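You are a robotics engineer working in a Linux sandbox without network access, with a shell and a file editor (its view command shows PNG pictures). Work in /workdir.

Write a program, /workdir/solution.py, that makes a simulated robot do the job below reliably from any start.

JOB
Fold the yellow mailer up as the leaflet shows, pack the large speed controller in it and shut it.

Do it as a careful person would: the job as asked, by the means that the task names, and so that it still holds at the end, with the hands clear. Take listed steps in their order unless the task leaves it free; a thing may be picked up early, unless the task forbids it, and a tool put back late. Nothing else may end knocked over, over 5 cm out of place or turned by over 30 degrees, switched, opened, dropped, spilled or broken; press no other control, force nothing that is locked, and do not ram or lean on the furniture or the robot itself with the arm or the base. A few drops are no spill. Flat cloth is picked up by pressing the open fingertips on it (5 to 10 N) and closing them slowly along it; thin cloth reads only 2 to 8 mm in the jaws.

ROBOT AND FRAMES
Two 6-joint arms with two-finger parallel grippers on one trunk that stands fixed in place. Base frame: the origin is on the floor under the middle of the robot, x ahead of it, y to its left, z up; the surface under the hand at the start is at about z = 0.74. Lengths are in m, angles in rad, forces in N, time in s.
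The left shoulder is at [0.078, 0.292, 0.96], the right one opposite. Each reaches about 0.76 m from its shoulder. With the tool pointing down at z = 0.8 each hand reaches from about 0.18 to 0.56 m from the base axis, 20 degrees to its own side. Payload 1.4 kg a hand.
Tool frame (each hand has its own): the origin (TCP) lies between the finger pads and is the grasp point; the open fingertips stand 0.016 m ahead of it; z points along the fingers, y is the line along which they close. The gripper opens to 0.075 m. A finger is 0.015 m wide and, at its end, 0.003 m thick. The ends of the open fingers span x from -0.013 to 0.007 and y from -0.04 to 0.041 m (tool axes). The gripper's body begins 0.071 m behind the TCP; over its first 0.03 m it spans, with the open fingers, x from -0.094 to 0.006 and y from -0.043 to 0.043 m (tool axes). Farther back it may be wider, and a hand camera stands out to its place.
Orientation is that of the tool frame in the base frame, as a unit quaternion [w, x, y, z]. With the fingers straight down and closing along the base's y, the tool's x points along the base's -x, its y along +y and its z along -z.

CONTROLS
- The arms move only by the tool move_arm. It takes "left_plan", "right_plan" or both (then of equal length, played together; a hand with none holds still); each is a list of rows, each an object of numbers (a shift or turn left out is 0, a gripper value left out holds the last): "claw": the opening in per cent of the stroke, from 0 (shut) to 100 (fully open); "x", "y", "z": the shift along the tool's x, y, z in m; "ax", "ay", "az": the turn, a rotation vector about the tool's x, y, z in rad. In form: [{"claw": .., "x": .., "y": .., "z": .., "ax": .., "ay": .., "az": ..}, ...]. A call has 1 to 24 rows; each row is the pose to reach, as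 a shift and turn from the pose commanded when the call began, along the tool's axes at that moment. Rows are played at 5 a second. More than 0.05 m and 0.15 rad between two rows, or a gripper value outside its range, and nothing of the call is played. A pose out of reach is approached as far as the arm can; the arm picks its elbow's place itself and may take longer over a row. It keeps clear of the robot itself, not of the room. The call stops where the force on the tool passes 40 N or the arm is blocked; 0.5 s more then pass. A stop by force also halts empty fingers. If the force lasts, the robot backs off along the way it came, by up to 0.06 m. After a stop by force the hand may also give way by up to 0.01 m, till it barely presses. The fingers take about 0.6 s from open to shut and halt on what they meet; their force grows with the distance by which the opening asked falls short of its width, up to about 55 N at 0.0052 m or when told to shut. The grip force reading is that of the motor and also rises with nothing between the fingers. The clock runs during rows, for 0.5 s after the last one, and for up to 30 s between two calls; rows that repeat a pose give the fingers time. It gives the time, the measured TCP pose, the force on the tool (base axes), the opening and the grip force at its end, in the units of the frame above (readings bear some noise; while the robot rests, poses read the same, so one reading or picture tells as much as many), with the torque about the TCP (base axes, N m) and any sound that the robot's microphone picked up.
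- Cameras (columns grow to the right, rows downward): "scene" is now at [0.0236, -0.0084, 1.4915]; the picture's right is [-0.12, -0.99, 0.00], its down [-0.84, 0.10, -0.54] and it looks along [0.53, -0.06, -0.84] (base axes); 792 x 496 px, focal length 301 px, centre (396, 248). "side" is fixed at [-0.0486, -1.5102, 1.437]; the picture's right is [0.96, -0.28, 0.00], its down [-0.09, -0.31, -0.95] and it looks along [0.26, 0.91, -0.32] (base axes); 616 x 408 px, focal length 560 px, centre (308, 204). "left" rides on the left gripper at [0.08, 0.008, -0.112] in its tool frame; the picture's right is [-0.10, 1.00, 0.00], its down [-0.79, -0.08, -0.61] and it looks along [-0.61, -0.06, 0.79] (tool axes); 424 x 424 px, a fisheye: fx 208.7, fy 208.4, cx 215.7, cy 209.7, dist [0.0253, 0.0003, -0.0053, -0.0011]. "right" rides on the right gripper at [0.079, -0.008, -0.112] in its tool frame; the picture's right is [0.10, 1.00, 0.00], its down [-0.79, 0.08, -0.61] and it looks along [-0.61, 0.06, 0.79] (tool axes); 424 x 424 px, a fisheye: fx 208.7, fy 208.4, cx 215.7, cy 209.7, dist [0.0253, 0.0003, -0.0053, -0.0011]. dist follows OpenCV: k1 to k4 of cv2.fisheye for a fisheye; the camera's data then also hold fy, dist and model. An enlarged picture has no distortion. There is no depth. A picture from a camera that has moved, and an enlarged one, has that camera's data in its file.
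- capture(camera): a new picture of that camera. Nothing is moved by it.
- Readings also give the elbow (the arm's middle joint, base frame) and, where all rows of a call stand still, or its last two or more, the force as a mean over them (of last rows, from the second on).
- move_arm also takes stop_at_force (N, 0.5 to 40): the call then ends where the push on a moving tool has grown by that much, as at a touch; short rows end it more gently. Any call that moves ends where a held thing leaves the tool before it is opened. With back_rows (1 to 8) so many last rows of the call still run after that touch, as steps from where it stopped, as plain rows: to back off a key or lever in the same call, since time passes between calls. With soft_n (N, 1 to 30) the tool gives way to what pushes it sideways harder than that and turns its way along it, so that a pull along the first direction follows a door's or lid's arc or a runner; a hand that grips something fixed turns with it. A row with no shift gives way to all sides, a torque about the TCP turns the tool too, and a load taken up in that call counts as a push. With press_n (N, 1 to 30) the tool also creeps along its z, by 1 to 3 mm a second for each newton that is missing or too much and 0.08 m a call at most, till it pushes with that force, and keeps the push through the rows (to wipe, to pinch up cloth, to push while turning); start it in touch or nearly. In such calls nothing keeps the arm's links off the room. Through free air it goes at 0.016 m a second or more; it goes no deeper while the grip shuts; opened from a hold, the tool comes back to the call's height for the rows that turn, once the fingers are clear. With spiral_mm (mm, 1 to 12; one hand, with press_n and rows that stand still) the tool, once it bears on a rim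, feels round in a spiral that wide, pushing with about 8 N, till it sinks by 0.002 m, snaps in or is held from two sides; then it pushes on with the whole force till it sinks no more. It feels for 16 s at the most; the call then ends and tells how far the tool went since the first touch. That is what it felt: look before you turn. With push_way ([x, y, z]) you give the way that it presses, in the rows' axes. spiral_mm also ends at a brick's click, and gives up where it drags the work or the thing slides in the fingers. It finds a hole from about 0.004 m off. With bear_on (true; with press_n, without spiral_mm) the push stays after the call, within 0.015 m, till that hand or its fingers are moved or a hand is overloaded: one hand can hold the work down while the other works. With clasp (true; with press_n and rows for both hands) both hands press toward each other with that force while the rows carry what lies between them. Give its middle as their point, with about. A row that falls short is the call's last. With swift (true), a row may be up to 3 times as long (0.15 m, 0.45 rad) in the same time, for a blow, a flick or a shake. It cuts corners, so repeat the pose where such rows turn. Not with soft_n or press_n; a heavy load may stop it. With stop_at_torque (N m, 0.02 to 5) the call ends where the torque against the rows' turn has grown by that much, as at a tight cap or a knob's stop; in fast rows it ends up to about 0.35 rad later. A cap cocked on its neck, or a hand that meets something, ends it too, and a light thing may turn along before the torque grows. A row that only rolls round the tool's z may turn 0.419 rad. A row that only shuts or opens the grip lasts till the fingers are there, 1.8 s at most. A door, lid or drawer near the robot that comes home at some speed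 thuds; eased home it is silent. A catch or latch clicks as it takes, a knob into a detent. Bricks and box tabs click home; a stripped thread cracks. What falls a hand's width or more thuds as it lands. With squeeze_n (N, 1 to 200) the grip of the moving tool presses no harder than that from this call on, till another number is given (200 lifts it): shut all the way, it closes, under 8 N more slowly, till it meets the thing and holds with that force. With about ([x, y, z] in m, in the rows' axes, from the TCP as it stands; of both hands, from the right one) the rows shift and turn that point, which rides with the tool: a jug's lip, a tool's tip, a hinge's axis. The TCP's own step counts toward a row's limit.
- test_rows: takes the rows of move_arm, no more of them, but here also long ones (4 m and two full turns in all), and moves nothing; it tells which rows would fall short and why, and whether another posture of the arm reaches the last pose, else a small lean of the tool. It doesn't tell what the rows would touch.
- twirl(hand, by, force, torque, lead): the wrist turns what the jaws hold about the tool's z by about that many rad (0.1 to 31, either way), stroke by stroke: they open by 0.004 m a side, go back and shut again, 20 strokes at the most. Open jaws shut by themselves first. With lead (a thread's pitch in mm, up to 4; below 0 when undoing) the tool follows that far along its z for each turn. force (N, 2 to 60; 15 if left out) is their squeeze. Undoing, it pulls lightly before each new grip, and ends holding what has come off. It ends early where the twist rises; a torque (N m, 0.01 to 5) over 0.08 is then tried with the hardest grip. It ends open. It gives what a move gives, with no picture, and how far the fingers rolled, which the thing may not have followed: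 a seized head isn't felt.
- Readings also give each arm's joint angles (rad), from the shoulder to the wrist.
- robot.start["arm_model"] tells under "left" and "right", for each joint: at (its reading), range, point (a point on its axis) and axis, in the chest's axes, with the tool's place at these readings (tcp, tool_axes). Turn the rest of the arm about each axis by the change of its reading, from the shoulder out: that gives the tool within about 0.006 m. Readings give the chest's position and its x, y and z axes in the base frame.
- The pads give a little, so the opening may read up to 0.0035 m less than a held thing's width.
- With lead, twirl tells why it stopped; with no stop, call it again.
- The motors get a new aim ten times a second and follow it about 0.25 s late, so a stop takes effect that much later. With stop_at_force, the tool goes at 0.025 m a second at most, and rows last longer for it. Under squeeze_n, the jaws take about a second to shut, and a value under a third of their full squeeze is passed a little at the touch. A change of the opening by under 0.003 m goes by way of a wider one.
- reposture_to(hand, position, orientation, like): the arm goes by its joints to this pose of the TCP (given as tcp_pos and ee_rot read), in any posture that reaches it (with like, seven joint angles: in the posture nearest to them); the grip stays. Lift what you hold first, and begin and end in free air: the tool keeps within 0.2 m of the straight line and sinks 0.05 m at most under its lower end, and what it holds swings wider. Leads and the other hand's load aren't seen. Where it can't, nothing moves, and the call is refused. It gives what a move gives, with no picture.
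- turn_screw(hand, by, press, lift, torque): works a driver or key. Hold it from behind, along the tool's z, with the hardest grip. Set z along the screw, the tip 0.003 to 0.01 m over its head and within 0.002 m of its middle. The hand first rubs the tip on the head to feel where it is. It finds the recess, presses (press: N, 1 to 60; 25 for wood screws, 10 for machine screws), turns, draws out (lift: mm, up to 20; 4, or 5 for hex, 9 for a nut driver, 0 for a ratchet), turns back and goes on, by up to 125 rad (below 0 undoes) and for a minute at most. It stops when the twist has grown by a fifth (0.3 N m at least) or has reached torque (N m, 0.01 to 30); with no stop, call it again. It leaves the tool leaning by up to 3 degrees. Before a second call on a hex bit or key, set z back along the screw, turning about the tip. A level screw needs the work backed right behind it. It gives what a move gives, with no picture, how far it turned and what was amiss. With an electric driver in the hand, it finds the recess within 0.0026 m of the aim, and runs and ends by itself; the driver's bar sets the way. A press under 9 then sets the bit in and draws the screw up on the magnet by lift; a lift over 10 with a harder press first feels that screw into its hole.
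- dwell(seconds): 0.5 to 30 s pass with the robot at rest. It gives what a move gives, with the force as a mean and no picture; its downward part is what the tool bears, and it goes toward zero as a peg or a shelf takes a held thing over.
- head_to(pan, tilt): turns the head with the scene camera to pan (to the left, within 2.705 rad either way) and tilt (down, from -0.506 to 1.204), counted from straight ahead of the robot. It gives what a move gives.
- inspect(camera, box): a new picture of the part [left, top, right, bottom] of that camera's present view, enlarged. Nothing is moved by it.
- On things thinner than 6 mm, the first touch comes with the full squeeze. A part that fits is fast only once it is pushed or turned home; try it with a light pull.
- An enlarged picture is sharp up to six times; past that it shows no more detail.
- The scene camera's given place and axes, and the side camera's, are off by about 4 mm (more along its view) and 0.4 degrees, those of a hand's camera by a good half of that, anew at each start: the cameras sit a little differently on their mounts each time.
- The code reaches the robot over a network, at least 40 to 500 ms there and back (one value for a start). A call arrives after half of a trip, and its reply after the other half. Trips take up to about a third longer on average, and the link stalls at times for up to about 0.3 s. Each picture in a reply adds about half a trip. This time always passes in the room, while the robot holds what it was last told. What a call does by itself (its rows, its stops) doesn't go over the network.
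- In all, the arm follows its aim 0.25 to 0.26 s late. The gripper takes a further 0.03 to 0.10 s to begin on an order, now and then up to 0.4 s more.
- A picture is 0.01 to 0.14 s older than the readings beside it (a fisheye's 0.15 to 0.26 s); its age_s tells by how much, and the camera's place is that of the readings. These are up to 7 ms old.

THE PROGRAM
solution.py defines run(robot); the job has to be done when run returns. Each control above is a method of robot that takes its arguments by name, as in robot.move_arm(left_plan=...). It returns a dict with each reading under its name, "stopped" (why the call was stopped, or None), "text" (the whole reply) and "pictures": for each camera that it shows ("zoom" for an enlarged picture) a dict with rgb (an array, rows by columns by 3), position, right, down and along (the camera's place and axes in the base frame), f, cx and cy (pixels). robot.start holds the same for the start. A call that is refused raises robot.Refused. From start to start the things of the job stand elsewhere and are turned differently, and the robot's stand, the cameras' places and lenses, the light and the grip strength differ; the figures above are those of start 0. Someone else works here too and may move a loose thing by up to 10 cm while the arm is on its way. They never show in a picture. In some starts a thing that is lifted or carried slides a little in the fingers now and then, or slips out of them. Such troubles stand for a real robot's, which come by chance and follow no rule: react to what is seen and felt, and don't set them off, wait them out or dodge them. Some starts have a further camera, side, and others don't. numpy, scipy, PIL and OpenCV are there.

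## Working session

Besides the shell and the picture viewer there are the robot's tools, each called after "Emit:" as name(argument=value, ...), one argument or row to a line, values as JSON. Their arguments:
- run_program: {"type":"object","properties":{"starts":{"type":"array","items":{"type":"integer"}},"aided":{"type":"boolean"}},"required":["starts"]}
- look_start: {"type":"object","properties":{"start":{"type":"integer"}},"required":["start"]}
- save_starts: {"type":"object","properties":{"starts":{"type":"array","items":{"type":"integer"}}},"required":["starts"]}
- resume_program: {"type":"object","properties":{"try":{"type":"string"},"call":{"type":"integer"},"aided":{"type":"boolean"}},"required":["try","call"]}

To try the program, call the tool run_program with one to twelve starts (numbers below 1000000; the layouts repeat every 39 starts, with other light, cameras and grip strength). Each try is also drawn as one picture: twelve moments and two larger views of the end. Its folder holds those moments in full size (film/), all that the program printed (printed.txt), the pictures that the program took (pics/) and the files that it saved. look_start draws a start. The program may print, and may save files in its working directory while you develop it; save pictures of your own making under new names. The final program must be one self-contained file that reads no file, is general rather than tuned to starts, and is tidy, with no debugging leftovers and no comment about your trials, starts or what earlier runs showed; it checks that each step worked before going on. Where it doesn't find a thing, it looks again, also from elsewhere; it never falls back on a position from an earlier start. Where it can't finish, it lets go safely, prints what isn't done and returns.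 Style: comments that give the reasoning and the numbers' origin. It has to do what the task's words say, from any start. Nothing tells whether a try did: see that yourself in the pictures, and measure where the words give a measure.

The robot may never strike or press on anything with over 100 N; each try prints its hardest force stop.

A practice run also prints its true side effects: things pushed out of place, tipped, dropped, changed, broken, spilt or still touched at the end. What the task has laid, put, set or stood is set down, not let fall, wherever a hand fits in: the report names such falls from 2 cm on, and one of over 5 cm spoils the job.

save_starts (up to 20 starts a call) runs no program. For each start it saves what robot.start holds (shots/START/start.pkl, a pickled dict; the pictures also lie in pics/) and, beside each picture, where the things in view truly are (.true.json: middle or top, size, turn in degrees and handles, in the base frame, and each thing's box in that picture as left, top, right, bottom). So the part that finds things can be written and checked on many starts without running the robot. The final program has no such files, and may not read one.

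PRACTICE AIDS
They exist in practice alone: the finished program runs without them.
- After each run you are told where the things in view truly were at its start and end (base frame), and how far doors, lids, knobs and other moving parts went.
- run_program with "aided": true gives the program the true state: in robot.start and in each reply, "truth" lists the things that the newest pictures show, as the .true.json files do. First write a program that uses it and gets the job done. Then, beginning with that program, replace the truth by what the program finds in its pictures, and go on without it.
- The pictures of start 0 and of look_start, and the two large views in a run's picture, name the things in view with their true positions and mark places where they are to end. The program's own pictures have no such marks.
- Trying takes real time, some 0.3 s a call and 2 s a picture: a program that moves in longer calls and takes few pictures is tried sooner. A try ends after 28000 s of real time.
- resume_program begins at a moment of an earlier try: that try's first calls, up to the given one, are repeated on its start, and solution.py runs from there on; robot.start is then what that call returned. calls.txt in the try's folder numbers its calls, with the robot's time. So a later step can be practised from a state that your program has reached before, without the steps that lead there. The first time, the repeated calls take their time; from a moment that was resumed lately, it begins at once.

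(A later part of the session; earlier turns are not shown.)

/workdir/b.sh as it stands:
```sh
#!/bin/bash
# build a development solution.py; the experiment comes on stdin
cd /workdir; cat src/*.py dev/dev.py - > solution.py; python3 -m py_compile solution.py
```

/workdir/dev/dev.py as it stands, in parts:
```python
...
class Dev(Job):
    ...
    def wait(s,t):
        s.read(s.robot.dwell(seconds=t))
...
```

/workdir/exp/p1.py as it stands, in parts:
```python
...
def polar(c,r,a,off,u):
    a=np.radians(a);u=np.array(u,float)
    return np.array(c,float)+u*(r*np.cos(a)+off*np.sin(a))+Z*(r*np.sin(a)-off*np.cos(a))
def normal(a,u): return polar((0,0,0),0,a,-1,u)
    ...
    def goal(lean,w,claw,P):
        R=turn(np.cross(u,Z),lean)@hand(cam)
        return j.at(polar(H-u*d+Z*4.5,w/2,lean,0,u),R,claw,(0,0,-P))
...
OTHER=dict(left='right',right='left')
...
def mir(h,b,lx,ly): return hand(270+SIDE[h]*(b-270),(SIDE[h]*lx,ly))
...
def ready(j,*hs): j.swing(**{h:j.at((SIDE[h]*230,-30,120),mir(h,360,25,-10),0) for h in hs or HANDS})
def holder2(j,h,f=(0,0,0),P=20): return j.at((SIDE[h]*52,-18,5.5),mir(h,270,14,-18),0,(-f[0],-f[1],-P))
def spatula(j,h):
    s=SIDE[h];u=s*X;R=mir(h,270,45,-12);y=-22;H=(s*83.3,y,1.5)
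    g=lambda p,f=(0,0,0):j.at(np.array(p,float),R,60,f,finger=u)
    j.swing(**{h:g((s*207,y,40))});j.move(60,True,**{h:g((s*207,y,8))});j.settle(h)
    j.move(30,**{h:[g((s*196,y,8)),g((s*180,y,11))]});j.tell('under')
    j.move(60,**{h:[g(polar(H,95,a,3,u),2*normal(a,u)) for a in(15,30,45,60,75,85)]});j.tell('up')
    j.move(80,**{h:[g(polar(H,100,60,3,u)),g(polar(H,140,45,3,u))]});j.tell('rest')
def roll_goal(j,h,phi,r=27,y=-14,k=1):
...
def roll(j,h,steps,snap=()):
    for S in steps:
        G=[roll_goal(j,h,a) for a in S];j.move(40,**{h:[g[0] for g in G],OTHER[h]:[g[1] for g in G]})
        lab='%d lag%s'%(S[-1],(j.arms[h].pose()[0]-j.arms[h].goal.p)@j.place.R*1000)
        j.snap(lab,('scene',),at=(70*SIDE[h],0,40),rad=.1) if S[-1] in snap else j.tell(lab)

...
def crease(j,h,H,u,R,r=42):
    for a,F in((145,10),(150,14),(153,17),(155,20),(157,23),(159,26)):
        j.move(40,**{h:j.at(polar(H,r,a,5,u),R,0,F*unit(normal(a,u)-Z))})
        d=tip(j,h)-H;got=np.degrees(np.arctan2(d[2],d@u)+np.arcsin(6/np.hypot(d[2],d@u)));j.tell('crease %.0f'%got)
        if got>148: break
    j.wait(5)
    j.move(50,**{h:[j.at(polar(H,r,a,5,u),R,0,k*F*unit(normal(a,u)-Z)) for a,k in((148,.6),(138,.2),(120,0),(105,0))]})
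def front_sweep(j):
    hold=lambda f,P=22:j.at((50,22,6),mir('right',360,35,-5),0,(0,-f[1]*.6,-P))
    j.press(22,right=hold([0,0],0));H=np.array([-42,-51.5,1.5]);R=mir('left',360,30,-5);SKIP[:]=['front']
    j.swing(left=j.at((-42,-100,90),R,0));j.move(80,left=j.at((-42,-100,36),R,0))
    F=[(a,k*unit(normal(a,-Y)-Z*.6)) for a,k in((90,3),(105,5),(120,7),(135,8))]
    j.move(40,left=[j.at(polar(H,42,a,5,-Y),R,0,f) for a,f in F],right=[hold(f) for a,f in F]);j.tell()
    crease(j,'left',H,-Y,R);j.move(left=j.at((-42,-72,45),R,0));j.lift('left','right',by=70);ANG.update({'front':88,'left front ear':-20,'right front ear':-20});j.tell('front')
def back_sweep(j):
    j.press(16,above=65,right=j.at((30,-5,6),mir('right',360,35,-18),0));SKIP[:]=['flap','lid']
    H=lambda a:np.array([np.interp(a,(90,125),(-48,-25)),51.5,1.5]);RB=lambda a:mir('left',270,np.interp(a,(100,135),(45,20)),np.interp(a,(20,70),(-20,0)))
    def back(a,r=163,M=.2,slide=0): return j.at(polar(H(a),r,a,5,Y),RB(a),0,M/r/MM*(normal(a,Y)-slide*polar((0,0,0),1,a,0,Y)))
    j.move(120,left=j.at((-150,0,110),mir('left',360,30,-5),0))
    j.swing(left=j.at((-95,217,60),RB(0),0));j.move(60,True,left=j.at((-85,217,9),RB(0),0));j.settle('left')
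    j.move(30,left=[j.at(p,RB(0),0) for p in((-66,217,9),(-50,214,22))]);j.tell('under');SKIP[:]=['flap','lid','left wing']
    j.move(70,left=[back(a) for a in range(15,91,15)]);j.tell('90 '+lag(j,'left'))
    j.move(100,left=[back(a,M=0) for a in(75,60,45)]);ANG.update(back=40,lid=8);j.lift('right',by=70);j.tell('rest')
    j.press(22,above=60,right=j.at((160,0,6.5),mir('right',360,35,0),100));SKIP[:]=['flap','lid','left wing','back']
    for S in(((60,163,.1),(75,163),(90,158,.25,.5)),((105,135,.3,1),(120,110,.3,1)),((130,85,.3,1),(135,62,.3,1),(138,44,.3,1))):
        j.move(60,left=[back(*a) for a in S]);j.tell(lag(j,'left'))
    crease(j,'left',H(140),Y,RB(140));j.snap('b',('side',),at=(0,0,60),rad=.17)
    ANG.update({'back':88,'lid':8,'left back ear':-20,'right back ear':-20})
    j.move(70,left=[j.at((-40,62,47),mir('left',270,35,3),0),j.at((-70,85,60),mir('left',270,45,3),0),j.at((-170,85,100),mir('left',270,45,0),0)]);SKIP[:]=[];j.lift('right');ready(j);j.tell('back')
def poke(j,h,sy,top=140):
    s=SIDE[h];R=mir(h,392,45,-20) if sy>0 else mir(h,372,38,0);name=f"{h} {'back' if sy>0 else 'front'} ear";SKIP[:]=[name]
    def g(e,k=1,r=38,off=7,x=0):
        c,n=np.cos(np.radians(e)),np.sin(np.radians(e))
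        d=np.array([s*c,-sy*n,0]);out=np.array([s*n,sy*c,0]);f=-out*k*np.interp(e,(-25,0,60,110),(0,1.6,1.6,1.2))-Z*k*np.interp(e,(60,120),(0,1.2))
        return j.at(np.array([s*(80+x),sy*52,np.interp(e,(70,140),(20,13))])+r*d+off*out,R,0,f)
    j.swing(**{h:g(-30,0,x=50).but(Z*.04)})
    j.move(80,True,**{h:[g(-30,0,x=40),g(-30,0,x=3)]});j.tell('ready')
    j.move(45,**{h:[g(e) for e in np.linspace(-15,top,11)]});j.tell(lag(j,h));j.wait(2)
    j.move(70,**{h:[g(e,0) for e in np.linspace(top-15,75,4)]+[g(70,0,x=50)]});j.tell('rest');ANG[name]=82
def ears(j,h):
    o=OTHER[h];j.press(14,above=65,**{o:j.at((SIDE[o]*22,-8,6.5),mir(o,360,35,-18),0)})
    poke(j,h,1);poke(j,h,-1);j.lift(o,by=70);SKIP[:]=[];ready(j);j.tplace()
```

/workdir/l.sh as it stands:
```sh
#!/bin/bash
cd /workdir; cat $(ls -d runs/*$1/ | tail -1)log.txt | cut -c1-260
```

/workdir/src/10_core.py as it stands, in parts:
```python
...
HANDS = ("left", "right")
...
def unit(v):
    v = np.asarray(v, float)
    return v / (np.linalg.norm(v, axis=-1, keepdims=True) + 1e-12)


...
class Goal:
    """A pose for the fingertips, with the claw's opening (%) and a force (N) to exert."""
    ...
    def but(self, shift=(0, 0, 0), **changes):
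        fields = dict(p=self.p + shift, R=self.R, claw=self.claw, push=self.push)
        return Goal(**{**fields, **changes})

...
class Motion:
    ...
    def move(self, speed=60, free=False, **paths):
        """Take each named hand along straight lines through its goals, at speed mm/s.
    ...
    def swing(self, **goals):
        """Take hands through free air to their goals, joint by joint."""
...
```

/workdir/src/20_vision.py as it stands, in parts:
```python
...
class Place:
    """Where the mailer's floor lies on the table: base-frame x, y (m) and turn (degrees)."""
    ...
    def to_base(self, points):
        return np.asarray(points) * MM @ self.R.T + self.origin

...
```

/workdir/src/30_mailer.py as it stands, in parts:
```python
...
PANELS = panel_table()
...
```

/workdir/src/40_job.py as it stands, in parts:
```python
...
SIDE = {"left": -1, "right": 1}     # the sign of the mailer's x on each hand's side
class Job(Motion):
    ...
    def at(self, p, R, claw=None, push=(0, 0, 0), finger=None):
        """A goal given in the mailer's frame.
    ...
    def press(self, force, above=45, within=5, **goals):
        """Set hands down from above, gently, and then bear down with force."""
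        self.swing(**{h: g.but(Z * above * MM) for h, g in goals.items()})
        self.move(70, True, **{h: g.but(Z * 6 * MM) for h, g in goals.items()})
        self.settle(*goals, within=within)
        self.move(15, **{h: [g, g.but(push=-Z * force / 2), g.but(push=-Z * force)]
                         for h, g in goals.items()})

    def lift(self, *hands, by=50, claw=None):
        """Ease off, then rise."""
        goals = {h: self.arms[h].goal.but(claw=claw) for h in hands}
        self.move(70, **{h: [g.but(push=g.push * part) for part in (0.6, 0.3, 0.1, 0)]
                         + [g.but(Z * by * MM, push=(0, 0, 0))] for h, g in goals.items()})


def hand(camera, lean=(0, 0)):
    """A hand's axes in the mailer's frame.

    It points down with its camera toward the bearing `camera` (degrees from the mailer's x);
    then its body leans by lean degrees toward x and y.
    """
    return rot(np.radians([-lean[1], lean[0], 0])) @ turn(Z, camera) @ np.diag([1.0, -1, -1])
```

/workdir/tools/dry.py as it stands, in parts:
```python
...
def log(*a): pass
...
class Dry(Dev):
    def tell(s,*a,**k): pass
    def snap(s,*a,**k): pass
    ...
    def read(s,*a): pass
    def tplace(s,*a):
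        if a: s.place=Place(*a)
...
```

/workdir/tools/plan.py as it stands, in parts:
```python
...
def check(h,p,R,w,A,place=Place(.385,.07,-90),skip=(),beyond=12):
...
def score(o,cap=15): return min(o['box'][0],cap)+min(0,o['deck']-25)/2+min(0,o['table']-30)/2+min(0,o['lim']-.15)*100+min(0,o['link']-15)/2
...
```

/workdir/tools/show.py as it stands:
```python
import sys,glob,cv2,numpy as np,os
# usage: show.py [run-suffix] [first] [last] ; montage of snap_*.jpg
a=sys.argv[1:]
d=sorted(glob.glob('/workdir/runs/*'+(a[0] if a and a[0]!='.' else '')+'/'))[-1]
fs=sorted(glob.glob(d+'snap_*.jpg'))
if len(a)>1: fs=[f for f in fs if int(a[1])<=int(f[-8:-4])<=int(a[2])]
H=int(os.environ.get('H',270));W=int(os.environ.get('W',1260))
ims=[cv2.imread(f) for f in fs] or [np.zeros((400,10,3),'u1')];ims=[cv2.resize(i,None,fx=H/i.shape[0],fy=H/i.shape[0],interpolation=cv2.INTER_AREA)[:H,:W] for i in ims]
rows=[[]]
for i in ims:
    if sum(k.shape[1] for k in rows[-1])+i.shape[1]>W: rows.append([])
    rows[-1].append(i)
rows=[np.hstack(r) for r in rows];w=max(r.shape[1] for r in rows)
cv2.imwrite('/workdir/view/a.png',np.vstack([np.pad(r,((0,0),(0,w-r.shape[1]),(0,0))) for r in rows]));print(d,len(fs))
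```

```bash
cd /workdir; cat > /tmp/t.py <<'E'
exec(open('/workdir/tools/plan.py').read())
from multiprocessing import Pool
def tip(s,sy,e,r=38,off=7):
    c,n=np.cos(np.radians(e)),np.sin(np.radians(e))
    return np.array([s*80,sy*52,np.interp(e,(70,140),(20,13))])+r*np.array([s*c,-sy*n,0])+off*np.array([s*n,sy*c,0])
def f(a):
    h,sy,b,lx,ly=a;s=SIDE[h];ear='back' if sy>0 else 'front';c=[]
    for e in(-30,0,25,50,80,105,120,140):
        A={'front':86,'back':86,'lid':8,f'{h} {ear} ear':e}
        if sy<0: A[f'{h} back ear']=80
        o=check(h,tip(s,sy,e),hand(270+s*(b-270),(s*lx,ly)),0,A,Place(.39,.06,-90),skip=(f'{h} {ear} ear',));c.append(round(score(o)))
        if c[-1]<1: break
    return (float(np.minimum.accumulate(c).clip(0).sum()),a,c)
for h,sy in(('left',1),('left',-1),('right',1)):
    with Pool() as P: r=P.map(f,list(itertools.product([h],[sy],range(350,411,10),range(30,56,5),range(-35,11,5))))
    r.sort(key=lambda x:-x[0]);print(*r[:5],sep='\n')
print(ARMS['left'].limits.T,ARMS['right'].limits.T)
E
time OMP_NUM_THREADS=1 python3 /tmp/t.py
```

```text
(51.0, ('left', 1, 390, 50, -30), [13, 14, 14, 11, 1, -4])
(49.0, ('left', 1, 390, 50, -25), [10, 14, 14, 14, 8, 1, -4])
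(44.0, ('left', 1, 390, 45, -30), [10, 15, 15, 12, 4, 0])
(39.0, ('left', 1, 390, 45, -35), [13, 11, 11, 4, -1])
(35.0, ('left', 1, 380, 45, -35), [8, 14, 14, 13, 3, -4])
(115.0, ('left', -1, 360, 35, -5), [15, 15, 15, 15, 15, 15, 15, 10])
(114.0, ('left', -1, 350, 35, -5), [15, 15, 15, 15, 15, 15, 15, 9])
(114.0, ('left', -1, 360, 30, -5), [15, 15, 15, 15, 15, 15, 15, 9])
(114.0, ('left', -1, 360, 35, 0), [15, 15, 15, 15, 15, 13, 13, 14])
(114.0, ('left', -1, 360, 40, -5), [15, 15, 15, 15, 15, 15, 15, 9])
(79.0, ('right', 1, 410, 55, -10), [15, 15, 15, 15, 13, 4, 2, 0])
(67.0, ('right', 1, 410, 55, -15), [15, 15, 15, 15, 7, -2])
(64.0, ('right', 1, 410, 50, -15), [14, 15, 15, 15, 7, 1, 0])
(64.0, ('right', 1, 410, 55, -5), [9, 9, 11, 14, 14, 9, 8, 2])
(62.0, ('right', 1, 410, 50, -10), [9, 13, 15, 15, 13, 7, 6, 4])
[[-2.5 -1.5  0.6 -1.5  0.1 -2. ]
 [ 2.9  2.   3.   1.5  3.   2. ]] [[-2.5 -1.5  0.6 -1.5  0.1 -2. ]
 [ 2.9  2.   3.   1.5  3.   2. ]]
real	0m12.814s
user	0m23.623s
sys	0m0.296s
```

```bash
cd /workdir; sed -i 's/for e in(-30,0,25,50,80,105,120,140)/for e in(90,115,140)/; s/(.left.,-1),//; s/range(350,411,10),range(30,56,5)/range(340,401,10),range(10,46,5)/' /tmp/t.py; cat >> /tmp/t.py <<'E'
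A={'front':86,'back':86,'lid':8,'right back ear':140}
for o in((360,30,-20),(370,30,-20),(360,20,-20),(370,35,-15)): print(o,check('right',tip(1,1,140),hand(o[0],o[1:]),0,A,Place(.39,.06,-90),skip=('right back ear',)))
E
OMP_NUM_THREADS=1 python3 /tmp/t.py
```

```text
(45.0, ('left', 1, 360, 10, -20), [15, 15, 15])
(45.0, ('left', 1, 360, 15, -20), [15, 15, 15])
(45.0, ('left', 1, 360, 20, -20), [15, 15, 15])
(45.0, ('left', 1, 360, 25, -20), [15, 15, 15])
(45.0, ('left', 1, 360, 30, -20), [15, 15, 15])
(45.0, ('right', 1, 360, 10, -20), [15, 15, 15])
(45.0, ('right', 1, 360, 15, -20), [15, 15, 15])
(45.0, ('right', 1, 360, 20, -20), [15, 15, 15])
(45.0, ('right', 1, 360, 25, -20), [15, 15, 15])
(45.0, ('right', 1, 370, 10, -20), [15, 15, 15])
[[-2.5 -1.5  0.6 -1.5  0.1 -2. ]
 [ 2.9  2.   3.   1.5  3.   2. ]] [[-2.5 -1.5  0.6 -1.5  0.1 -2. ]
 [ 2.9  2.   3.   1.5  3.   2. ]]
(360, 30, -20) {'box': (15.4, 'right front ear', [6, 40, -78]), 'deck': 173, 'table': 39, 'lim': 0.95, 'link': 31}
(370, 30, -20) {'box': (15.9, 'right front ear', [0, 40, -78]), 'deck': 159, 'table': 39, 'lim': 0.93, 'link': 37}
(360, 20, -20) {'box': (16.9, 'right wing', [6, -40, -78]), 'deck': 174, 'table': 43, 'lim': 1.11, 'link': 25}
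(370, 35, -15) {'box': (9.2, 'right wing', [6, -40, -78]), 'deck': 167, 'table': 38, 'lim': 0.94, 'link': 29}
```

```bash
cd /workdir; python3 - <<'E'
s=open('exp/p1.py').read()
s=s.replace("R=mir(h,392,45,-20) if sy>0 else mir(h,372,38,0);name","R=lambda e:mir(h,*[np.interp(e,(-30,0,50,100),k) for k in((386,388,388,365),(50,48,42,30),(-30,-26,-24,-20))]) if sy>0 else mir(h,360,35,-3);name")
s=s.replace("+r*d+off*out,R,0,f)\n    j.swing(**{h:g(-30,0,x=50).but(Z*.04)})\n    j.move(80,True,**{h:[g(-30,0,x=40),g(-30,0,x=3)]})","+r*d+off*out,R(e),0,f)\n    j.swing(**{h:g(0,0,x=35).but(Z*.03,R=g(-30).R)})\n    j.move(80,True,**{h:[g(-30,0,x=35),g(-30,0,x=3)]})")
s=s.replace("(SIDE[o]*22,-8,6.5)","(SIDE[o]*25,2,6.5)").replace("j.at((30,-5,6),mir('right',360,35,-18),0)","j.at((30,2,6),mir('right',360,35,-18),0)")
open('exp/p1.py','w').write(s)
E
cat > /tmp/e.py <<'E'
RESUME=(39,102)
def experiment(j):
    j.tplace(.36,.08,-95);ANG.update(front=58,back=6)
    front_sweep(j);back_sweep(j);j.tplace();j.snap('walls',at=(0,0,60),rad=.17)
    ears(j,'right');ears(j,'left');j.snap('ears',at=(0,0,60),rad=.17)
E
cat exp/p1.py /tmp/e.py | ./b.sh;python3 tools/dry.py
```

```text
BAD keep 198 deck 80 table 22 lim 0.61  (3.4, 'left wing', [6, 0, -16], 'l') j.move(30,left=[j.at(p,RB(0),0) for p in((-66,217,9),(-50,21
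BAD keep 150 deck 77 table 26 lim 0.80  (0.0, 'front', [6, 34, -78], 'r') j.move(100,left=[back(a,M=0) for a in(75,60,45)]);ANG.update
BAD keep 202 deck 87 table 26 lim 0.46  (0.0, 'front', [6, -34, -78], 'l') o=OTHER[h];j.press(14,above=65,**{o:j.at((SIDE[o]*25,2,6.5),
BAD keep 31 deck 84 table 27 lim 0.33 (2, 'finger', 'rack')  j.move(45,**{h:[g(e) for e in np.linspace(-15,top,11)]});j.t
BAD keep 32 deck 85 table 35 lim 0.33 (8, 'finger', 'rack')  j.move(70,**{h:[g(e,0) for e in np.linspace(top-15,75,4)]+[g
BAD keep 130 deck 85 table 26 lim 0.46  (0.0, 'front', [6, -34, -78], 'l') poke(j,h,1);poke(j,h,-1);j.lift(o,by=70);SKIP[:]=[];ready(j)
the left hand cannot reach [0.432, 0.227, 0.79] j.swing(**{h:g(0,0,x=35).but(Z*.03,R=g(-30).R)})
```

```bash
cd /workdir; python3 - <<'E'
s=open('exp/p1.py').read()
s=s.replace("(SIDE[o]*25,2,6.5)","(SIDE[o]*33,13,6.5)").replace("j.at((30,2,6)","j.at((30,12,6)").replace("(50,48,42,30)","(50,48,42,34)")
s+='''
def shift(j,x,y,yaw,P=6):
    G=lambda pl,f={}:{h:Goal(pl.to_base((SIDE[h]*118,-10,6)),pl.R@mir(h,360,35,-8),0,f.get(h,(0,0,0))) for h in HANDS}
    a,t=G(j.place),Place(x,y,yaw);j.press(P,**a);b=G(t)
    f={h:unit(b[h].p-a[h].p)*P*.5-Z*P for h in HANDS};a,b=G(j.place,f),G(t,f);SKIP[:]=list(PANELS)[2:]
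    j.move(30,**{h:[a[h],b[h]] for h in HANDS});j.lift(*HANDS);j.tplace(x,y,yaw);SKIP[:]=[];log('shifted',j.place.x,j.place.y,j.place.yaw)
'''
open('exp/p1.py','w').write(s)
E
sed -i "s/^    ears(j,'right')/    shift(j,.395,.06,-87);ready(j);ears(j,'right')/" /tmp/e.py
cat exp/p1.py /tmp/e.py | ./b.sh;python3 tools/dry.py
```

```text
BAD keep 25 deck 89 table 26 lim 0.83 (34, 'finger', 'rack') (3.8, 'right front ear', [6, 40, -84], 'r') j.press(16,above=65,right=j.at((30,12,6),mir('right',360,35,
BAD keep 192 deck 89 table 22 lim 0.61  (3.4, 'left wing', [6, 0, -16], 'l') j.move(30,left=[j.at(p,RB(0),0) for p in((-66,217,9),(-50,21
BAD keep 149 deck 87 table 26 lim 0.83  (2.8, 'front', [6, 40, -84], 'r') j.move(100,left=[back(a,M=0) for a in(75,60,45)]);ANG.update
BAD keep 206 deck 130 table 26 lim 0.89  (1.1, 'right front ear', [6, 40, -78], 'r') o=OTHER[h];j.press(14,above=65,**{o:j.at((SIDE[o]*33,13,6.5)
BAD keep 134 deck 130 table 26 lim 0.89  (1.1, 'right front ear', [6, 40, -78], 'r') poke(j,h,1);poke(j,h,-1);j.lift(o,by=70);SKIP[:]=[];ready(j)
dry done
```

```bash
cd /workdir; sed -i "s/mir(o,360,35,-18)/mir(o,360,30,-14)/; s/(30,12,6),mir('right',360,35,-18)/(30,5,6),mir('right',360,28,-14)/; s/SIDE\[o\]\*33,13,6.5/SIDE[o]*35,5,6/" exp/p1.py; cat exp/p1.py /tmp/e.py | ./b.sh;python3 tools/dry.py
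```

```text
BAD keep -12 deck 97 table 95 lim 1.01 (6, 'finger', 'rack')  j.press(16,above=65,right=j.at((30,5,6),mir('right',360,28,-
BAD keep 171 deck 88 table 22 lim 0.61  (3.4, 'left wing', [6, 0, -16], 'l') j.move(30,left=[j.at(p,RB(0),0) for p in((-66,217,9),(-50,21
BAD keep 38 deck 122 table 27 lim 0.53 (8, 'finger', 'finger')  j.move(45,**{h:[g(e) for e in np.linspace(-15,top,11)]});j.t
dry done
```

Emit:
resume_program(
  try="039_start28",
  call=102,
  aided=true,
)

```text
start 28: the program ran to its end; ended at 262 s after 15 calls; force stops 0; side effects: none; picture: runs/040_start28/film.png
truly, at the start (base frame, m): yellow mailer middle [0.406, 0.127, 0.741], turned -70.0 degrees; large speed controller middle [0.524, -0.156, 0.758], turned 98.0 degrees; yellow mailer inside top [0.41, 0.128, 0.743], turned -70.0 degrees; blue plug middle [0.372, -0.531, 0.746], turned -180.0 degrees; orange plug middle [0.317, -0.531, 0.746], turned -180.0 degrees; blue lead middle [0.375, -0.415, 0.743]; orange lead middle [0.32, -0.415, 0.743]; red plug middle [0.262, -0.529, 0.746], turned -180.0 degrees; red lead middle [0.265, -0.415, 0.743]; yellow mailer left front ear middle [0.299, 0.197, 0.741], turned to -0.0 degrees (shut 90.0, open 0.0); yellow mailer left outer wall middle [0.369, 0.23, 0.741], turned to -0.0 degrees (shut 90.0, open 0.0); yellow mailer front wall middle [0.333, 0.1, 0.741], turned to 0.0 degrees (shut 90.0, open 0.0); blue plug middle [0.372, -0.298, 0.746], turned 0.0 degrees; yellow mailer left wall top middle [0.359, 0.258, 0.741], turned to -0.0 degrees (shut 90.0, open 0.0); orange plug middle [0.317, -0.298, 0.746], turned 0.0 degrees; yellow mailer left inner wall middle [0.349, 0.285, 0.741], turned to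 -0.0 degrees (shut 90.0, open 0.0)
truly, at the end (base frame, m): yellow mailer middle [0.36, 0.08, 0.746], turned -95.0 degrees; large speed controller middle [0.524, -0.156, 0.758], turned 98.0 degrees; yellow mailer inside top [0.364, 0.08, 0.747], turned -95.0 degrees; yellow mailer front wall middle [0.313, 0.084, 0.777], turned to 93.5 degrees (shut 90.0, open 0.0); yellow mailer right outer wall middle [0.351, -0.03, 0.746], turned to 0.1 degrees (shut 90.0, open 0.0); yellow mailer back wall middle [0.438, 0.074, 0.742], turned to 5.8 degrees (shut 90.0, open 0.0); yellow mailer right front ear middle [0.291, -0.012, 0.778], turned to -38.7 degrees (shut 90.0, open 0.0); yellow mailer left front ear middle [0.307, 0.182, 0.778], turned to -38.7 degrees (shut 90.0, open 0.0); yellow mailer right back ear middle [0.428, -0.028, 0.742], turned to 0.0 degrees (shut 90.0, open 0.0); yellow mailer right wall top middle [0.349, -0.059, 0.746], turned to 0.7 degrees (shut 90.0, open 0.0); yellow mailer right inner wall middle [0.347, -0.088, 0.751], turned to 8.7 degrees (shut 90.0, open 0.0); yellow mailer left outer wall middle [0.369, 0.19, 0.746], turned to 0.0 degrees (shut 90.0, open 0.0); yellow mailer lid middle [0.514, 0.068, 0.742], turned to -0.7 degrees (shut 90.0, open 0.0); yellow mailer left back ear middle [0.445, 0.176, 0.742], turned to -0.1 degrees (shut 90.0, open 0.0); yellow mailer left wall top middle [0.372, 0.22, 0.746], turned to 0.7 degrees (shut 90.0, open 0.0); yellow mailer right lid wing middle [0.507, -0.023, 0.742], turned to 0.0 degrees (shut 90.0, open 0.0)
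truly, parts that move: yellow mailer left front ear turns from 90 (shut) to 0 (open) degrees: -0 at the start, -71.4 to 0.6 on the way, -38.7 at the end; yellow mailer left outer wall turns from 90 (shut) to 0 (open) degrees: -0 at the start, -0 to 0.5 on the way, 0 at the end; yellow mailer front wall turns from 90 (shut) to 0 (open) degrees: 0 at the start, 0 to 158.8 on the way, 93.5 at the end; yellow mailer left wall top turns from 90 (shut) to 0 (open) degrees: -0 at the start, -0 to 0.7 on the way, 0.7 at the end; yellow mailer left inner wall turns from 90 (shut) to 0 (open) degrees: -0 at the start, -0 to 6.4 on the way, 6.4 at the end; yellow mailer right front ear turns from 90 (shut) to 0 (open) degrees: 0.1 at the start, -71.4 to 0.1 on the way, -38.7 at the end; yellow mailer left back ear turns from 90 (shut) to 0 (open) degrees: -0.1 at the start, -0.1 to -0.1 on the way, -0.1 at the end; yellow mailer back wall turns from 90 (shut) to 0 (open) degrees: 5.7 at the start, 5.7 to 5.8 on the way, 5.8 at the end
```

```bash
cd /workdir; ./l.sh; H=250 python3 tools/show.py
```

```text
108  L[-43.1,-28.0,32.1]f[0,-7,8] R[47.3,19.6,9.3]f[0,0,13] m[1,2,1] 0 t0 B=6 F=137 lI=6 lfe=-5 rI=9 rfe=-5
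109 crease 141 L[-42.8,-25.8,29.7]f[0,-7,12] m[1,2,1] 0 t0 F=142 lfe=-16 rfe=-16
110 crease 146 L[-43.0,-23.9,27.4]f[0,-7,17] m[1,2,1] 0 t0 F=147 lfe=-27 rfe=-27
111 crease 150 L[-42.7,-22.5,25.3]f[0,-7,19] m[1,2,1] 0 t0 F=150 lfe=-40 rfe=-40
115 front L[-41.7,-72.6,116.0]f[1,0,-3] R[48.0,23.1,77.0]f[-2,1,-3] m[1,2,6] 0 t5 F=94 lfe=-39 rfe=-39
  !! 117 ['right hand out of reach, approached as far as the arm can: row 4 (row 4: the arm would meet the other arm; sho']
EXC [('experiment', 888), ('back_sweep', 852), ('press', 649), ('move', 254), ('follow', 753), ('follow', 299), ('play', 330)] Failed('a hand fell short')
/workdir/runs/040_start28/ 0
```

View /workdir/view/a.png

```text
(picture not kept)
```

```bash
cd /workdir; python3 - <<'E'
s=open('exp/p1.py').read()
s=s.replace("if got>148: break\n    j.wait(5)","if got>145: break\n    F*=.8;j.move(**{h:j.at(polar(H,r,a,5,u),R,0,F*unit(normal(a,u)-Z))});j.wait(4);j.tell('held')")
s=s.replace("j.lift('left','right',by=70);ANG.update({'front':88","j.lift('left','right',by=70);ready(j,'left');ANG.update({'front':88").replace("    j.move(120,left=j.at((-150,0,110),mir('left',360,30,-5),0))\n","")
s=s.replace("SIDE[o]*35,5,6","SIDE[o]*39,5,6")
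open('exp/p1.py','w').write(s)
E
cat exp/p1.py /tmp/e.py | ./b.sh;python3 tools/dry.py
```

```text
BAD keep 171 deck 88 table 22 lim 0.61  (3.4, 'left wing', [6, 0, -16], 'l') j.move(30,left=[j.at(p,RB(0),0) for p in((-66,217,9),(-50,21
dry done
```

Emit:
resume_program(
  try="039_start28",
  call=102,
  aided=true,
)

```text
start 28: the program ran to its end; ended at 434 s after 80 calls; force stops 0; side effects: none; picture: runs/041_start28/film.png
truly, at the start (base frame, m): yellow mailer middle [0.406, 0.127, 0.741], turned -70.0 degrees; large speed controller middle [0.524, -0.156, 0.758], turned 98.0 degrees; yellow mailer inside top [0.41, 0.128, 0.743], turned -70.0 degrees; blue plug middle [0.372, -0.531, 0.746], turned -180.0 degrees; orange plug middle [0.317, -0.531, 0.746], turned -180.0 degrees; blue lead middle [0.375, -0.415, 0.743]; orange lead middle [0.32, -0.415, 0.743]; red plug middle [0.262, -0.529, 0.746], turned -180.0 degrees; red lead middle [0.265, -0.415, 0.743]; yellow mailer left front ear middle [0.299, 0.197, 0.741], turned to -0.0 degrees (shut 90.0, open 0.0); yellow mailer left outer wall middle [0.369, 0.23, 0.741], turned to -0.0 degrees (shut 90.0, open 0.0); yellow mailer front wall middle [0.333, 0.1, 0.741], turned to 0.0 degrees (shut 90.0, open 0.0); blue plug middle [0.372, -0.298, 0.746], turned 0.0 degrees; yellow mailer left wall top middle [0.359, 0.258, 0.741], turned to -0.0 degrees (shut 90.0, open 0.0); orange plug middle [0.317, -0.298, 0.746], turned 0.0 degrees; yellow mailer left inner wall middle [0.349, 0.285, 0.741], turned to -0.0 degrees (shut 90.0, open 0.0)
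truly, at the end (base frame, m): yellow mailer middle [0.396, 0.06, 0.741], turned -88.0 degrees; large speed controller middle [0.524, -0.156, 0.758], turned 98.0 degrees; yellow mailer inside top [0.4, 0.06, 0.743], turned -88.0 degrees; yellow mailer right inner wall middle [0.402, -0.108, 0.746], turned to 7.8 degrees (shut 90.0, open 0.0); yellow mailer left inner wall middle [0.39, 0.228, 0.745], turned to 6.5 degrees (shut 90.0, open 0.0); yellow mailer right wall top middle [0.401, -0.08, 0.742], turned to 1.3 degrees (shut 90.0, open 0.0); yellow mailer right front ear middle [0.348, -0.044, 0.767], turned to 2.3 degrees (shut 90.0, open 0.0); yellow mailer left wall top middle [0.391, 0.2, 0.742], turned to 1.3 degrees (shut 90.0, open 0.0); yellow mailer right lid wing middle [0.466, -0.029, 0.844], turned to -5.6 degrees (shut 90.0, open 0.0); yellow mailer left front ear middle [0.349, 0.159, 0.767], turned to 22.0 degrees (shut 90.0, open 0.0); blue plug middle [0.372, -0.298, 0.746], turned 0.0 degrees; yellow mailer right outer wall middle [0.4, -0.05, 0.742], turned to 0.1 degrees (shut 90.0, open 0.0); orange plug middle [0.317, -0.298, 0.746], turned 0.0 degrees; yellow mailer left lid wing middle [0.458, 0.153, 0.844], turned to 0.1 degrees (shut 90.0, open 0.0); yellow mailer left outer wall middle [0.392, 0.17, 0.741], turned to -0.0 degrees (shut 90.0, open 0.0); yellow mailer right back ear middle [0.432, -0.024, 0.769], turned to 76.9 degrees (shut 90.0, open 0.0)
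truly, parts that move: yellow mailer left front ear turns from 90 (shut) to 0 (open) degrees: -0 at the start, -34.7 to 36.9 on the way, 22 at the end; yellow mailer left outer wall turns from 90 (shut) to 0 (open) degrees: -0 at the start, -0.2 to 1.6 on the way, -0 at the end; yellow mailer front wall turns from 90 (shut) to 0 (open) degrees: 0 at the start, 0 to 148.5 on the way, 87.6 at the end; yellow mailer left wall top turns from 90 (shut) to 0 (open) degrees: -0 at the start, -0 to 1.7 on the way, 1.3 at the end; yellow mailer left inner wall turns from 90 (shut) to 0 (open) degrees: -0 at the start, -0 to 6.5 on the way, 6.5 at the end; yellow mailer right front ear turns from 90 (shut) to 0 (open) degrees: 0.1 at the start, -34.7 to 20.4 on the way, 2.3 at the end; yellow mailer left back ear turns from 90 (shut) to 0 (open) degrees: -0.1 at the start, -26.2 to 132.3 on the way, 74.1 at the end; yellow mailer back wall turns from 90 (shut) to 0 (open) degrees: 5.7 at the start, 5.5 to 147.4 on the way, 82.6 at the end
```

```bash
cd /workdir; ./l.sh; H=250 python3 tools/show.py
```

```text
108  L[-42.6,-28.4,32.1]f[1,-7,8] R[46.1,19.0,9.3]f[-1,2,13] m[1,2,1] 0 t0 B=6 F=137 lI=6 lfe=-4.1 rI=9 rfe=-4.1
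109 crease 141 L[-42.5,-26.1,29.4]f[0,-7,13] m[1,2,1] 0 t0 F=142 lfe=-16 rfe=-16
110 crease 145 L[-42.1,-24.4,27.5]f[0,-7,16] m[1,2,1] 0 t0 F=146 lfe=-26 rfe=-26
112 held L[-42.1,-23.6,26.1]f[1,-6,13] m[1,2,1] 0 t0 F=148 lfe=-35 rfe=-35
116 front L[-231.4,-31.2,118.3]f[3,-2,-1] R[49.0,22.0,75.7]f[1,-1,-2] m[1,2,6] 0 t5 F=88 lfe=-16 rfe=-16
124 under L[-62.9,217.5,15.8]f[-3,7,-2] R[27.5,1.2,8.3]f[-1,0,14] m[2,2,1] 0 t0 B=7
125 90 lag[-4  0 -4] L[-52.3,56.7,160.4]f[-1,6,-1] R[29.4,1.9,8.2]f[-1,0,14] m[3,3,1] -2 t0 B=87 lid=8
127 rest L[-50.2,171.4,109.1]f[0,-2,1] R[30.6,6.3,75.2]f[0,-1,-2] m[4,2,2] -2 t0 B=46 lid=1.7
131 lag[-1  9  3] L[-49.3,65.4,162.5]f[-2,6,1] R[160.2,-1.5,8.4]f[-2,2,17]w75 g0 m[7,-2,7] -2 t3 B=81 lid=9 rI=3.6 rO=2.7 rT=-3.2 rbe=-0.9 rw=-21
132 lag[-6  0 -9] L[-33.8,1.2,90.6]f[0,4,1] R[160.7,-2.6,8.2]f[-3,2,15]w75 g0 m[6,-7,2] -1 t0 B=117 lid=7 rO=0.1 rw=-6
133 lag[ -8 -13   3] L[-33.3,9.5,38.1]f[-2,-6,14] R[161.0,-2.6,8.0]f[-4,2,17]w75 g0 m[6,-7,1] -1 t0 B=140 lbe=-6 lid=1.5 rbe=-6
134 crease 148 L[-32.5,7.3,35.6]f[-2,1,14] R[161.0,-2.7,7.9]f[-2,3,17]w75 g0 m[6,-7,1] -1 t0 B=144 lbe=-14 rbe=-14
136 held L[-32.8,5.3,33.4]f[-2,2,10] R[161.3,-2.9,7.9]f[-2,2,17]w75 g0 m[6,-7,1] -1 t0 B=147 lbe=-26 rbe=-26
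139 snap b L[-25.1,46.1,42.6]f[0,-3,1] R[161.4,-3.3,8.0]f[-2,2,15]w75 g0 m[6,-7,2] -1 t0 B=98 lbe=-10 lid=0.1 rbe=-10
142 back L[-228.7,-28.5,121.2]f[-2,4,-1] R[231.2,-28.3,120.3]f[-1,2,-1]w12 g0 m[6,-8,1] -1 t0 rI=8 rT=-1.2
144 snap walls  m[0,2,1] 0 t0 
shifted 0.387 0.062 -90.0
155 ready L[-37.0,3.7,7.9]f[-1,-1,17] R[128.1,86.1,16.7]f[6,-2,3] m[1,3,1] 0 t0 B=84 rT=0.3 rbe=-21
156 lag[ 1 -2 -3] R[56.2,19.8,9.7]f[4,-3,2] m[1,3,1] 1 t0 B=83 rbe=137
158 rest R[149.5,18.6,18.6]f[-2,3,-3] m[1,3,1] 1 t0 rbe=77
160 ready R[110.7,-77.6,20.8]f[3,-2,1] m[1,3,1] 1 t0 
161 lag[ 45 -20  -4] L[-39.1,5.4,8.4]f[-2,-1,18] R[100.2,-42.6,8.9]f[18,-6,19] m[-2,6,3] 2 t1 F=108 lO=1.6 rO=-5 rT=4.0 rfe=20
163 rest R[154.2,-28.2,18.2]f[-2,3,-2] m[-2,7,1] 3 t0 F=88 rO=-0.0 rT=1.4 rfe=2.4
170 ready L[-126.5,80.0,14.9]f[-4,0,3] R[36.4,0.7,8.3]f[0,-2,16] m[1,1,1] 0 t0 lbe=-19
171 lag[ 0 -3 -2] L[-55.2,19.4,10.7]f[-2,-3,1] m[2,1,1] -1 t0 lbe=132
173 rest L[-150.2,21.7,21.7]f[1,2,-4] m[2,1,1] -1 t0 lbe=74
175 ready L[-110.0,-73.6,23.2]f[-1,-2,2] m[2,1,1] -1 t0 
176 lag[-56 -10   8] L[-111.2,-32.2,20.7]f[-21,-3,28] R[40.7,3.8,7.9]f[3,-2,17] m[5,3,1] -1 t0 F=95 lO=-0.2 lT=1.7 lfe=35
178 rest L[-148.5,-15.4,23.1]f[1,0,-1] m[5,4,1] -1 t0 F=88 lfe=22
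182 snap ears L[-232.8,-37.9,119.1]f[0,0,-2] R[228.1,-28.3,121.5]f[-2,4,1] m[1,1,1] 0 t0 
/workdir/runs/041_start28/ 3
```

View /workdir/view/a.png

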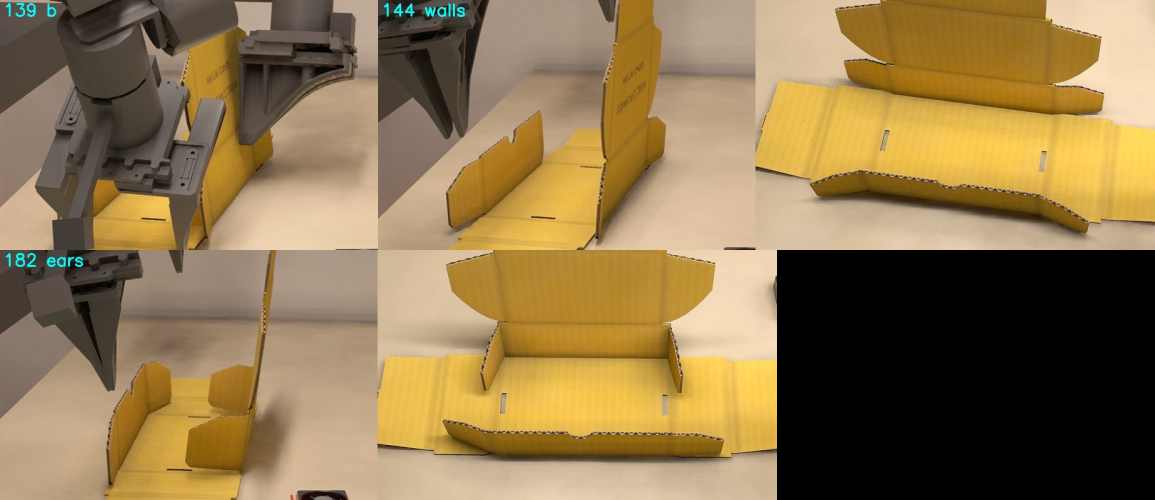

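```bash
cd /workdir; python3 - <<'E'
s=open('exp/p1.py').read()
s=s.replace("if sy>0 else mir(h,360,35,-3)","if sy>0 else mir(h,*[np.interp(e,(0,50,100),k) for k in((385,380,365),(44,45,42),(-20,-16,0))])")
s=s.replace("np.interp(e,(70,140),(20,13))","np.interp(e,(0,50,90,140),(12,18,20,15))").replace("top=140","top=146")
s=s.replace("j.at((160,0,6.5),mir('right',360,35,0),100)","j.at((174,0,6.5),mir('right',360,38,0),90)")
open('exp/p1.py','w').write(s)
E
cat >> exp/p1.py <<'E'
def side(j,h,snap=()):
    o=OTHER[h];s=SIDE[h];SKIP[:]=[]
    j.swing(**{o:holder2(j,o,P=0).but(j.place.R@[-s*.12,-.01,.09])})
    j.press(20,above=70,**{o:holder2(j,o,P=0)})
    SKIP[:]=[h+' '+k for k in('inner','top','outer','front ear','back ear')]
    spatula(j,h);j.options=dict(squeeze_n=200)
    g=roll_goal(j,h,28)[0];j.move(80,**{h:[g.but(j.place.R@[s*.04,0,.01]),g]})
    roll(j,h,((45,60,75,90),(105,120,135,150),(165,180),(195,210),(225,240),(255,268)),snap=snap)
    j.move(**{h:j.arms[h].goal.but(claw=6)});j.wait(1);j.tell('pinch')
    j.lift(h,by=70,claw=35);j.lift(o,by=70);j.tell('off');ANG.update({h+' '+k:90 for k in('inner','top','outer')})
    j.move(120,**{k:j.arms[k].goal.but(j.place.R@[SIDE[k]*.13,-.01,.02]) for k in HANDS});j.tplace()
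E
cat > /tmp/e.py <<'E'
RESUME=(41,158)
def experiment(j):
    ANG.update({'front':88,'back':84,'right back ear':77})
    poke(j,'right',-1);j.lift('left',by=70);SKIP[:]=[];ready(j);j.tplace()
    ears(j,'left');j.snap('ears',at=(0,0,60),rad=.17)
    side(j,'right');j.snap('right',at=(0,0,60),rad=.17)
    side(j,'left');j.snap('left',at=(0,0,60),rad=.17)
E
cat exp/p1.py /tmp/e.py | ./b.sh;python3 tools/dry.py
```

```text
BAD keep 134 deck 22 table 26 lim 0.07   j.move(80,True,**{h:[g(-30,0,x=35),g(-30,0,x=3)]});j.tell('r
BAD keep 49 deck 117 table 19 lim 0.27 (10, 'finger', 'finger')  j.move(45,**{h:[g(e) for e in np.linspace(-15,top,11)]});j.t
BAD keep 201 deck 60 table 38 lim 0.72  (0.0, 'left front ear', [6, 17, -50], 'l') j.press(20,above=70,**{o:holder2(j,o,P=0)})
BAD keep 86 deck 18 table 32 lim 0.70  (0.0, 'left front ear', [6, 17, -50], 'l') G=[roll_goal(j,h,a) for a in S];j.move(40,**{h:[g[0] for g i
BAD keep 32 deck 19 table 32 lim 0.72  (0.0, 'left front ear', [6, 17, -50], 'l') j.lift(h,by=70,claw=35);j.lift(o,by=70);j.tell('off');ANG.up
dry done
```

```bash
cd /workdir; sed -i "s/(SIDE\[h\]\*52,-18,5.5),mir(h,270,14,-18)/(SIDE[h]*38,-16,5.5),mir(h,270,12,-18)/" exp/p1.py; cat exp/p1.py /tmp/e.py | ./b.sh;python3 tools/dry.py
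```

```text
BAD keep 134 deck 22 table 26 lim 0.07   j.move(80,True,**{h:[g(-30,0,x=35),g(-30,0,x=3)]});j.tell('r
BAD keep 49 deck 117 table 19 lim 0.27 (10, 'finger', 'finger')  j.move(45,**{h:[g(e) for e in np.linspace(-15,top,11)]});j.t
BAD keep 140 deck 24 table 33 lim 1.10  (3.1, 'right inner', [6, -23, -62], 'r') j.press(20,above=70,**{o:holder2(j,o,P=0)})
BAD keep 77 deck 22 table 33 lim 0.65  (3.1, 'right inner', [6, -23, -62], 'r') G=[roll_goal(j,h,a) for a in S];j.move(40,**{h:[g[0] for g i
BAD keep 7 deck 19 table 33 lim 1.10 (48, 'rack', 'rack') (3.1, 'right inner', [6, -23, -62], 'r') j.lift(h,by=70,claw=35);j.lift(o,by=70);j.tell('off');ANG.up
dry done
```

Emit:
resume_program(
  try="041_start28",
  call=158,
  aided=true,
)

```text
start 28: the program ran to its end; ended at 414 s after 16 calls; force stops 0; side effects: return box is still touched; picture: runs/042_start28/film.png
truly, at the start (base frame, m): yellow mailer middle [0.406, 0.127, 0.741], turned -70.0 degrees; large speed controller middle [0.524, -0.156, 0.758], turned 98.0 degrees; yellow mailer inside top [0.41, 0.128, 0.743], turned -70.0 degrees; blue plug middle [0.372, -0.531, 0.746], turned -180.0 degrees; orange plug middle [0.317, -0.531, 0.746], turned -180.0 degrees; blue lead middle [0.375, -0.415, 0.743]; orange lead middle [0.32, -0.415, 0.743]; red plug middle [0.262, -0.529, 0.746], turned -180.0 degrees; red lead middle [0.265, -0.415, 0.743]; yellow mailer left front ear middle [0.299, 0.197, 0.741], turned to -0.0 degrees (shut 90.0, open 0.0); yellow mailer left outer wall middle [0.369, 0.23, 0.741], turned to -0.0 degrees (shut 90.0, open 0.0); yellow mailer front wall middle [0.333, 0.1, 0.741], turned to 0.0 degrees (shut 90.0, open 0.0); blue plug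 middle [0.372, -0.298, 0.746], turned 0.0 degrees; yellow mailer left wall top middle [0.359, 0.258, 0.741], turned to -0.0 degrees (shut 90.0, open 0.0); orange plug middle [0.317, -0.298, 0.746], turned 0.0 degrees; yellow mailer left inner wall middle [0.349, 0.285, 0.741], turned to -0.0 degrees (shut 90.0, open 0.0)
truly, at the end (base frame, m): yellow mailer middle [0.389, 0.061, 0.741], turned -89.0 degrees; large speed controller middle [0.524, -0.156, 0.758], turned 98.0 degrees; yellow mailer inside top [0.393, 0.061, 0.743], turned -89.0 degrees; yellow mailer right back ear middle [0.424, -0.023, 0.769], turned to 77.0 degrees (shut 90.0, open 0.0); yellow mailer right front ear middle [0.357, -0.021, 0.769], turned to 85.4 degrees (shut 90.0, open 0.0); yellow mailer right outer wall middle [0.39, -0.049, 0.741], turned to 0.0 degrees (shut 90.0, open 0.0); yellow mailer left front ear middle [0.327, 0.162, 0.766], turned to -15.7 degrees (shut 90.0, open 0.0); yellow mailer back wall middle [0.445, 0.062, 0.768], turned to 81.7 degrees (shut 90.0, open 0.0); yellow mailer front wall middle [0.334, 0.061, 0.767], turned to 82.0 degrees (shut 90.0, open 0.0); yellow mailer left inner wall middle [0.387, 0.23, 0.745], turned to 6.5 degrees (shut 90.0, open 0.0); yellow mailer left wall top middle [0.388, 0.201, 0.742], turned to 0.6 degrees (shut 90.0, open 0.0); yellow mailer right wall top middle [0.391, -0.078, 0.742], turned to 0.3 degrees (shut 90.0, open 0.0); yellow mailer left outer wall middle [0.388, 0.171, 0.742], turned to 0.0 degrees (shut 90.0, open 0.0); yellow mailer lid middle [0.455, 0.062, 0.843], turned to 0.1 degrees (shut 90.0, open 0.0); yellow mailer right lid wing middle [0.458, -0.029, 0.844], turned to -5.6 degrees (shut 90.0,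 open 0.0); yellow mailer right inner wall middle [0.391, -0.107, 0.745], turned to 7.7 degrees (shut 90.0, open 0.0)
truly, parts that move: yellow mailer left front ear turns from 90 (shut) to 0 (open) degrees: -0 at the start, -34.7 to 0.6 on the way, -15.7 at the end; yellow mailer left outer wall turns from 90 (shut) to 0 (open) degrees: -0 at the start, -0.1 to 0.5 on the way, 0 at the end; yellow mailer front wall turns from 90 (shut) to 0 (open) degrees: 0 at the start, 0 to 148.5 on the way, 82 at the end; yellow mailer left wall top turns from 90 (shut) to 0 (open) degrees: -0 at the start, -0 to 0.7 on the way, 0.6 at the end; yellow mailer left inner wall turns from 90 (shut) to 0 (open) degrees: -0 at the start, -0 to 6.5 on the way, 6.5 at the end; yellow mailer right front ear turns from 90 (shut) to 0 (open) degrees: 0.1 at the start, -34.7 to 151.1 on the way, 85.4 at the end; yellow mailer left back ear turns from 90 (shut) to 0 (open) degrees: -0.1 at the start, -26.2 to 136.3 on the way, 76.6 at the end; yellow mailer back wall turns from 90 (shut) to 0 (open) degrees: 5.7 at the start, 5.5 to 147.4 on the way, 81.7 at the end
```

```bash
cd /workdir; ./l.sh; H=250 python3 tools/show.py
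```

```text
160 ready L[-37.3,3.7,7.8]f[0,-2,15] R[111.2,-77.7,12.6]f[3,0,2] m[1,3,1] 1 t0 B=82 F=87 lI=6 lbe=-10 lfe=-16 rI=8 rfe=-16
161 lag[ 2 -7 -2] R[54.5,-31.6,12.9]f[2,1,2] m[1,3,1] 1 t0 F=83 rbe=77 rfe=151
163 rest R[151.1,-19.7,17.3]f[-2,3,-4] m[1,3,1] 1 t0 rfe=85
170 ready L[-126.4,81.6,7.9]f[-4,0,2] R[36.1,0.9,8.0]f[-1,-2,15] m[1,1,1] 0 t0 lbe=-20 rw=-6
171 lag[ 0 -3 -3] L[-52.8,21.7,12.1]f[-3,-3,2] m[2,1,1] 0 t0 lbe=136
173 rest L[-149.9,19.8,19.0]f[1,0,-2] m[2,1,1] 0 t0 lbe=77
EXC [('experiment', 899), ('ears', 877), ('poke', 872), ('move', 251)] Failed('the left hand cannot reach [0.308, 0.19, 0.752]')
/workdir/runs/042_start28/ 0
```

View /workdir/view/a.png

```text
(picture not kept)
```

```bash
cd /workdir; sed -i "s/((385,380,365),(44,45,42)/((370,372,365),(44,45,42)/; s/(0,50,90,140),(12,18,20,15)/(-30,0,50,90,140),(15,13,18,20,15)/" exp/p1.py; sed -i "s/RESUME=.*/RESUME=(42,173)/; s/^    poke(j,'right',-1);j.lift('left'/    poke(j,'left',-1);j.lift('right'/; s/ears(j,'left');//" /tmp/e.py; cat exp/p1.py /tmp/e.py | ./b.sh;python3 tools/dry.py | tail -1
```

```text
dry done
```

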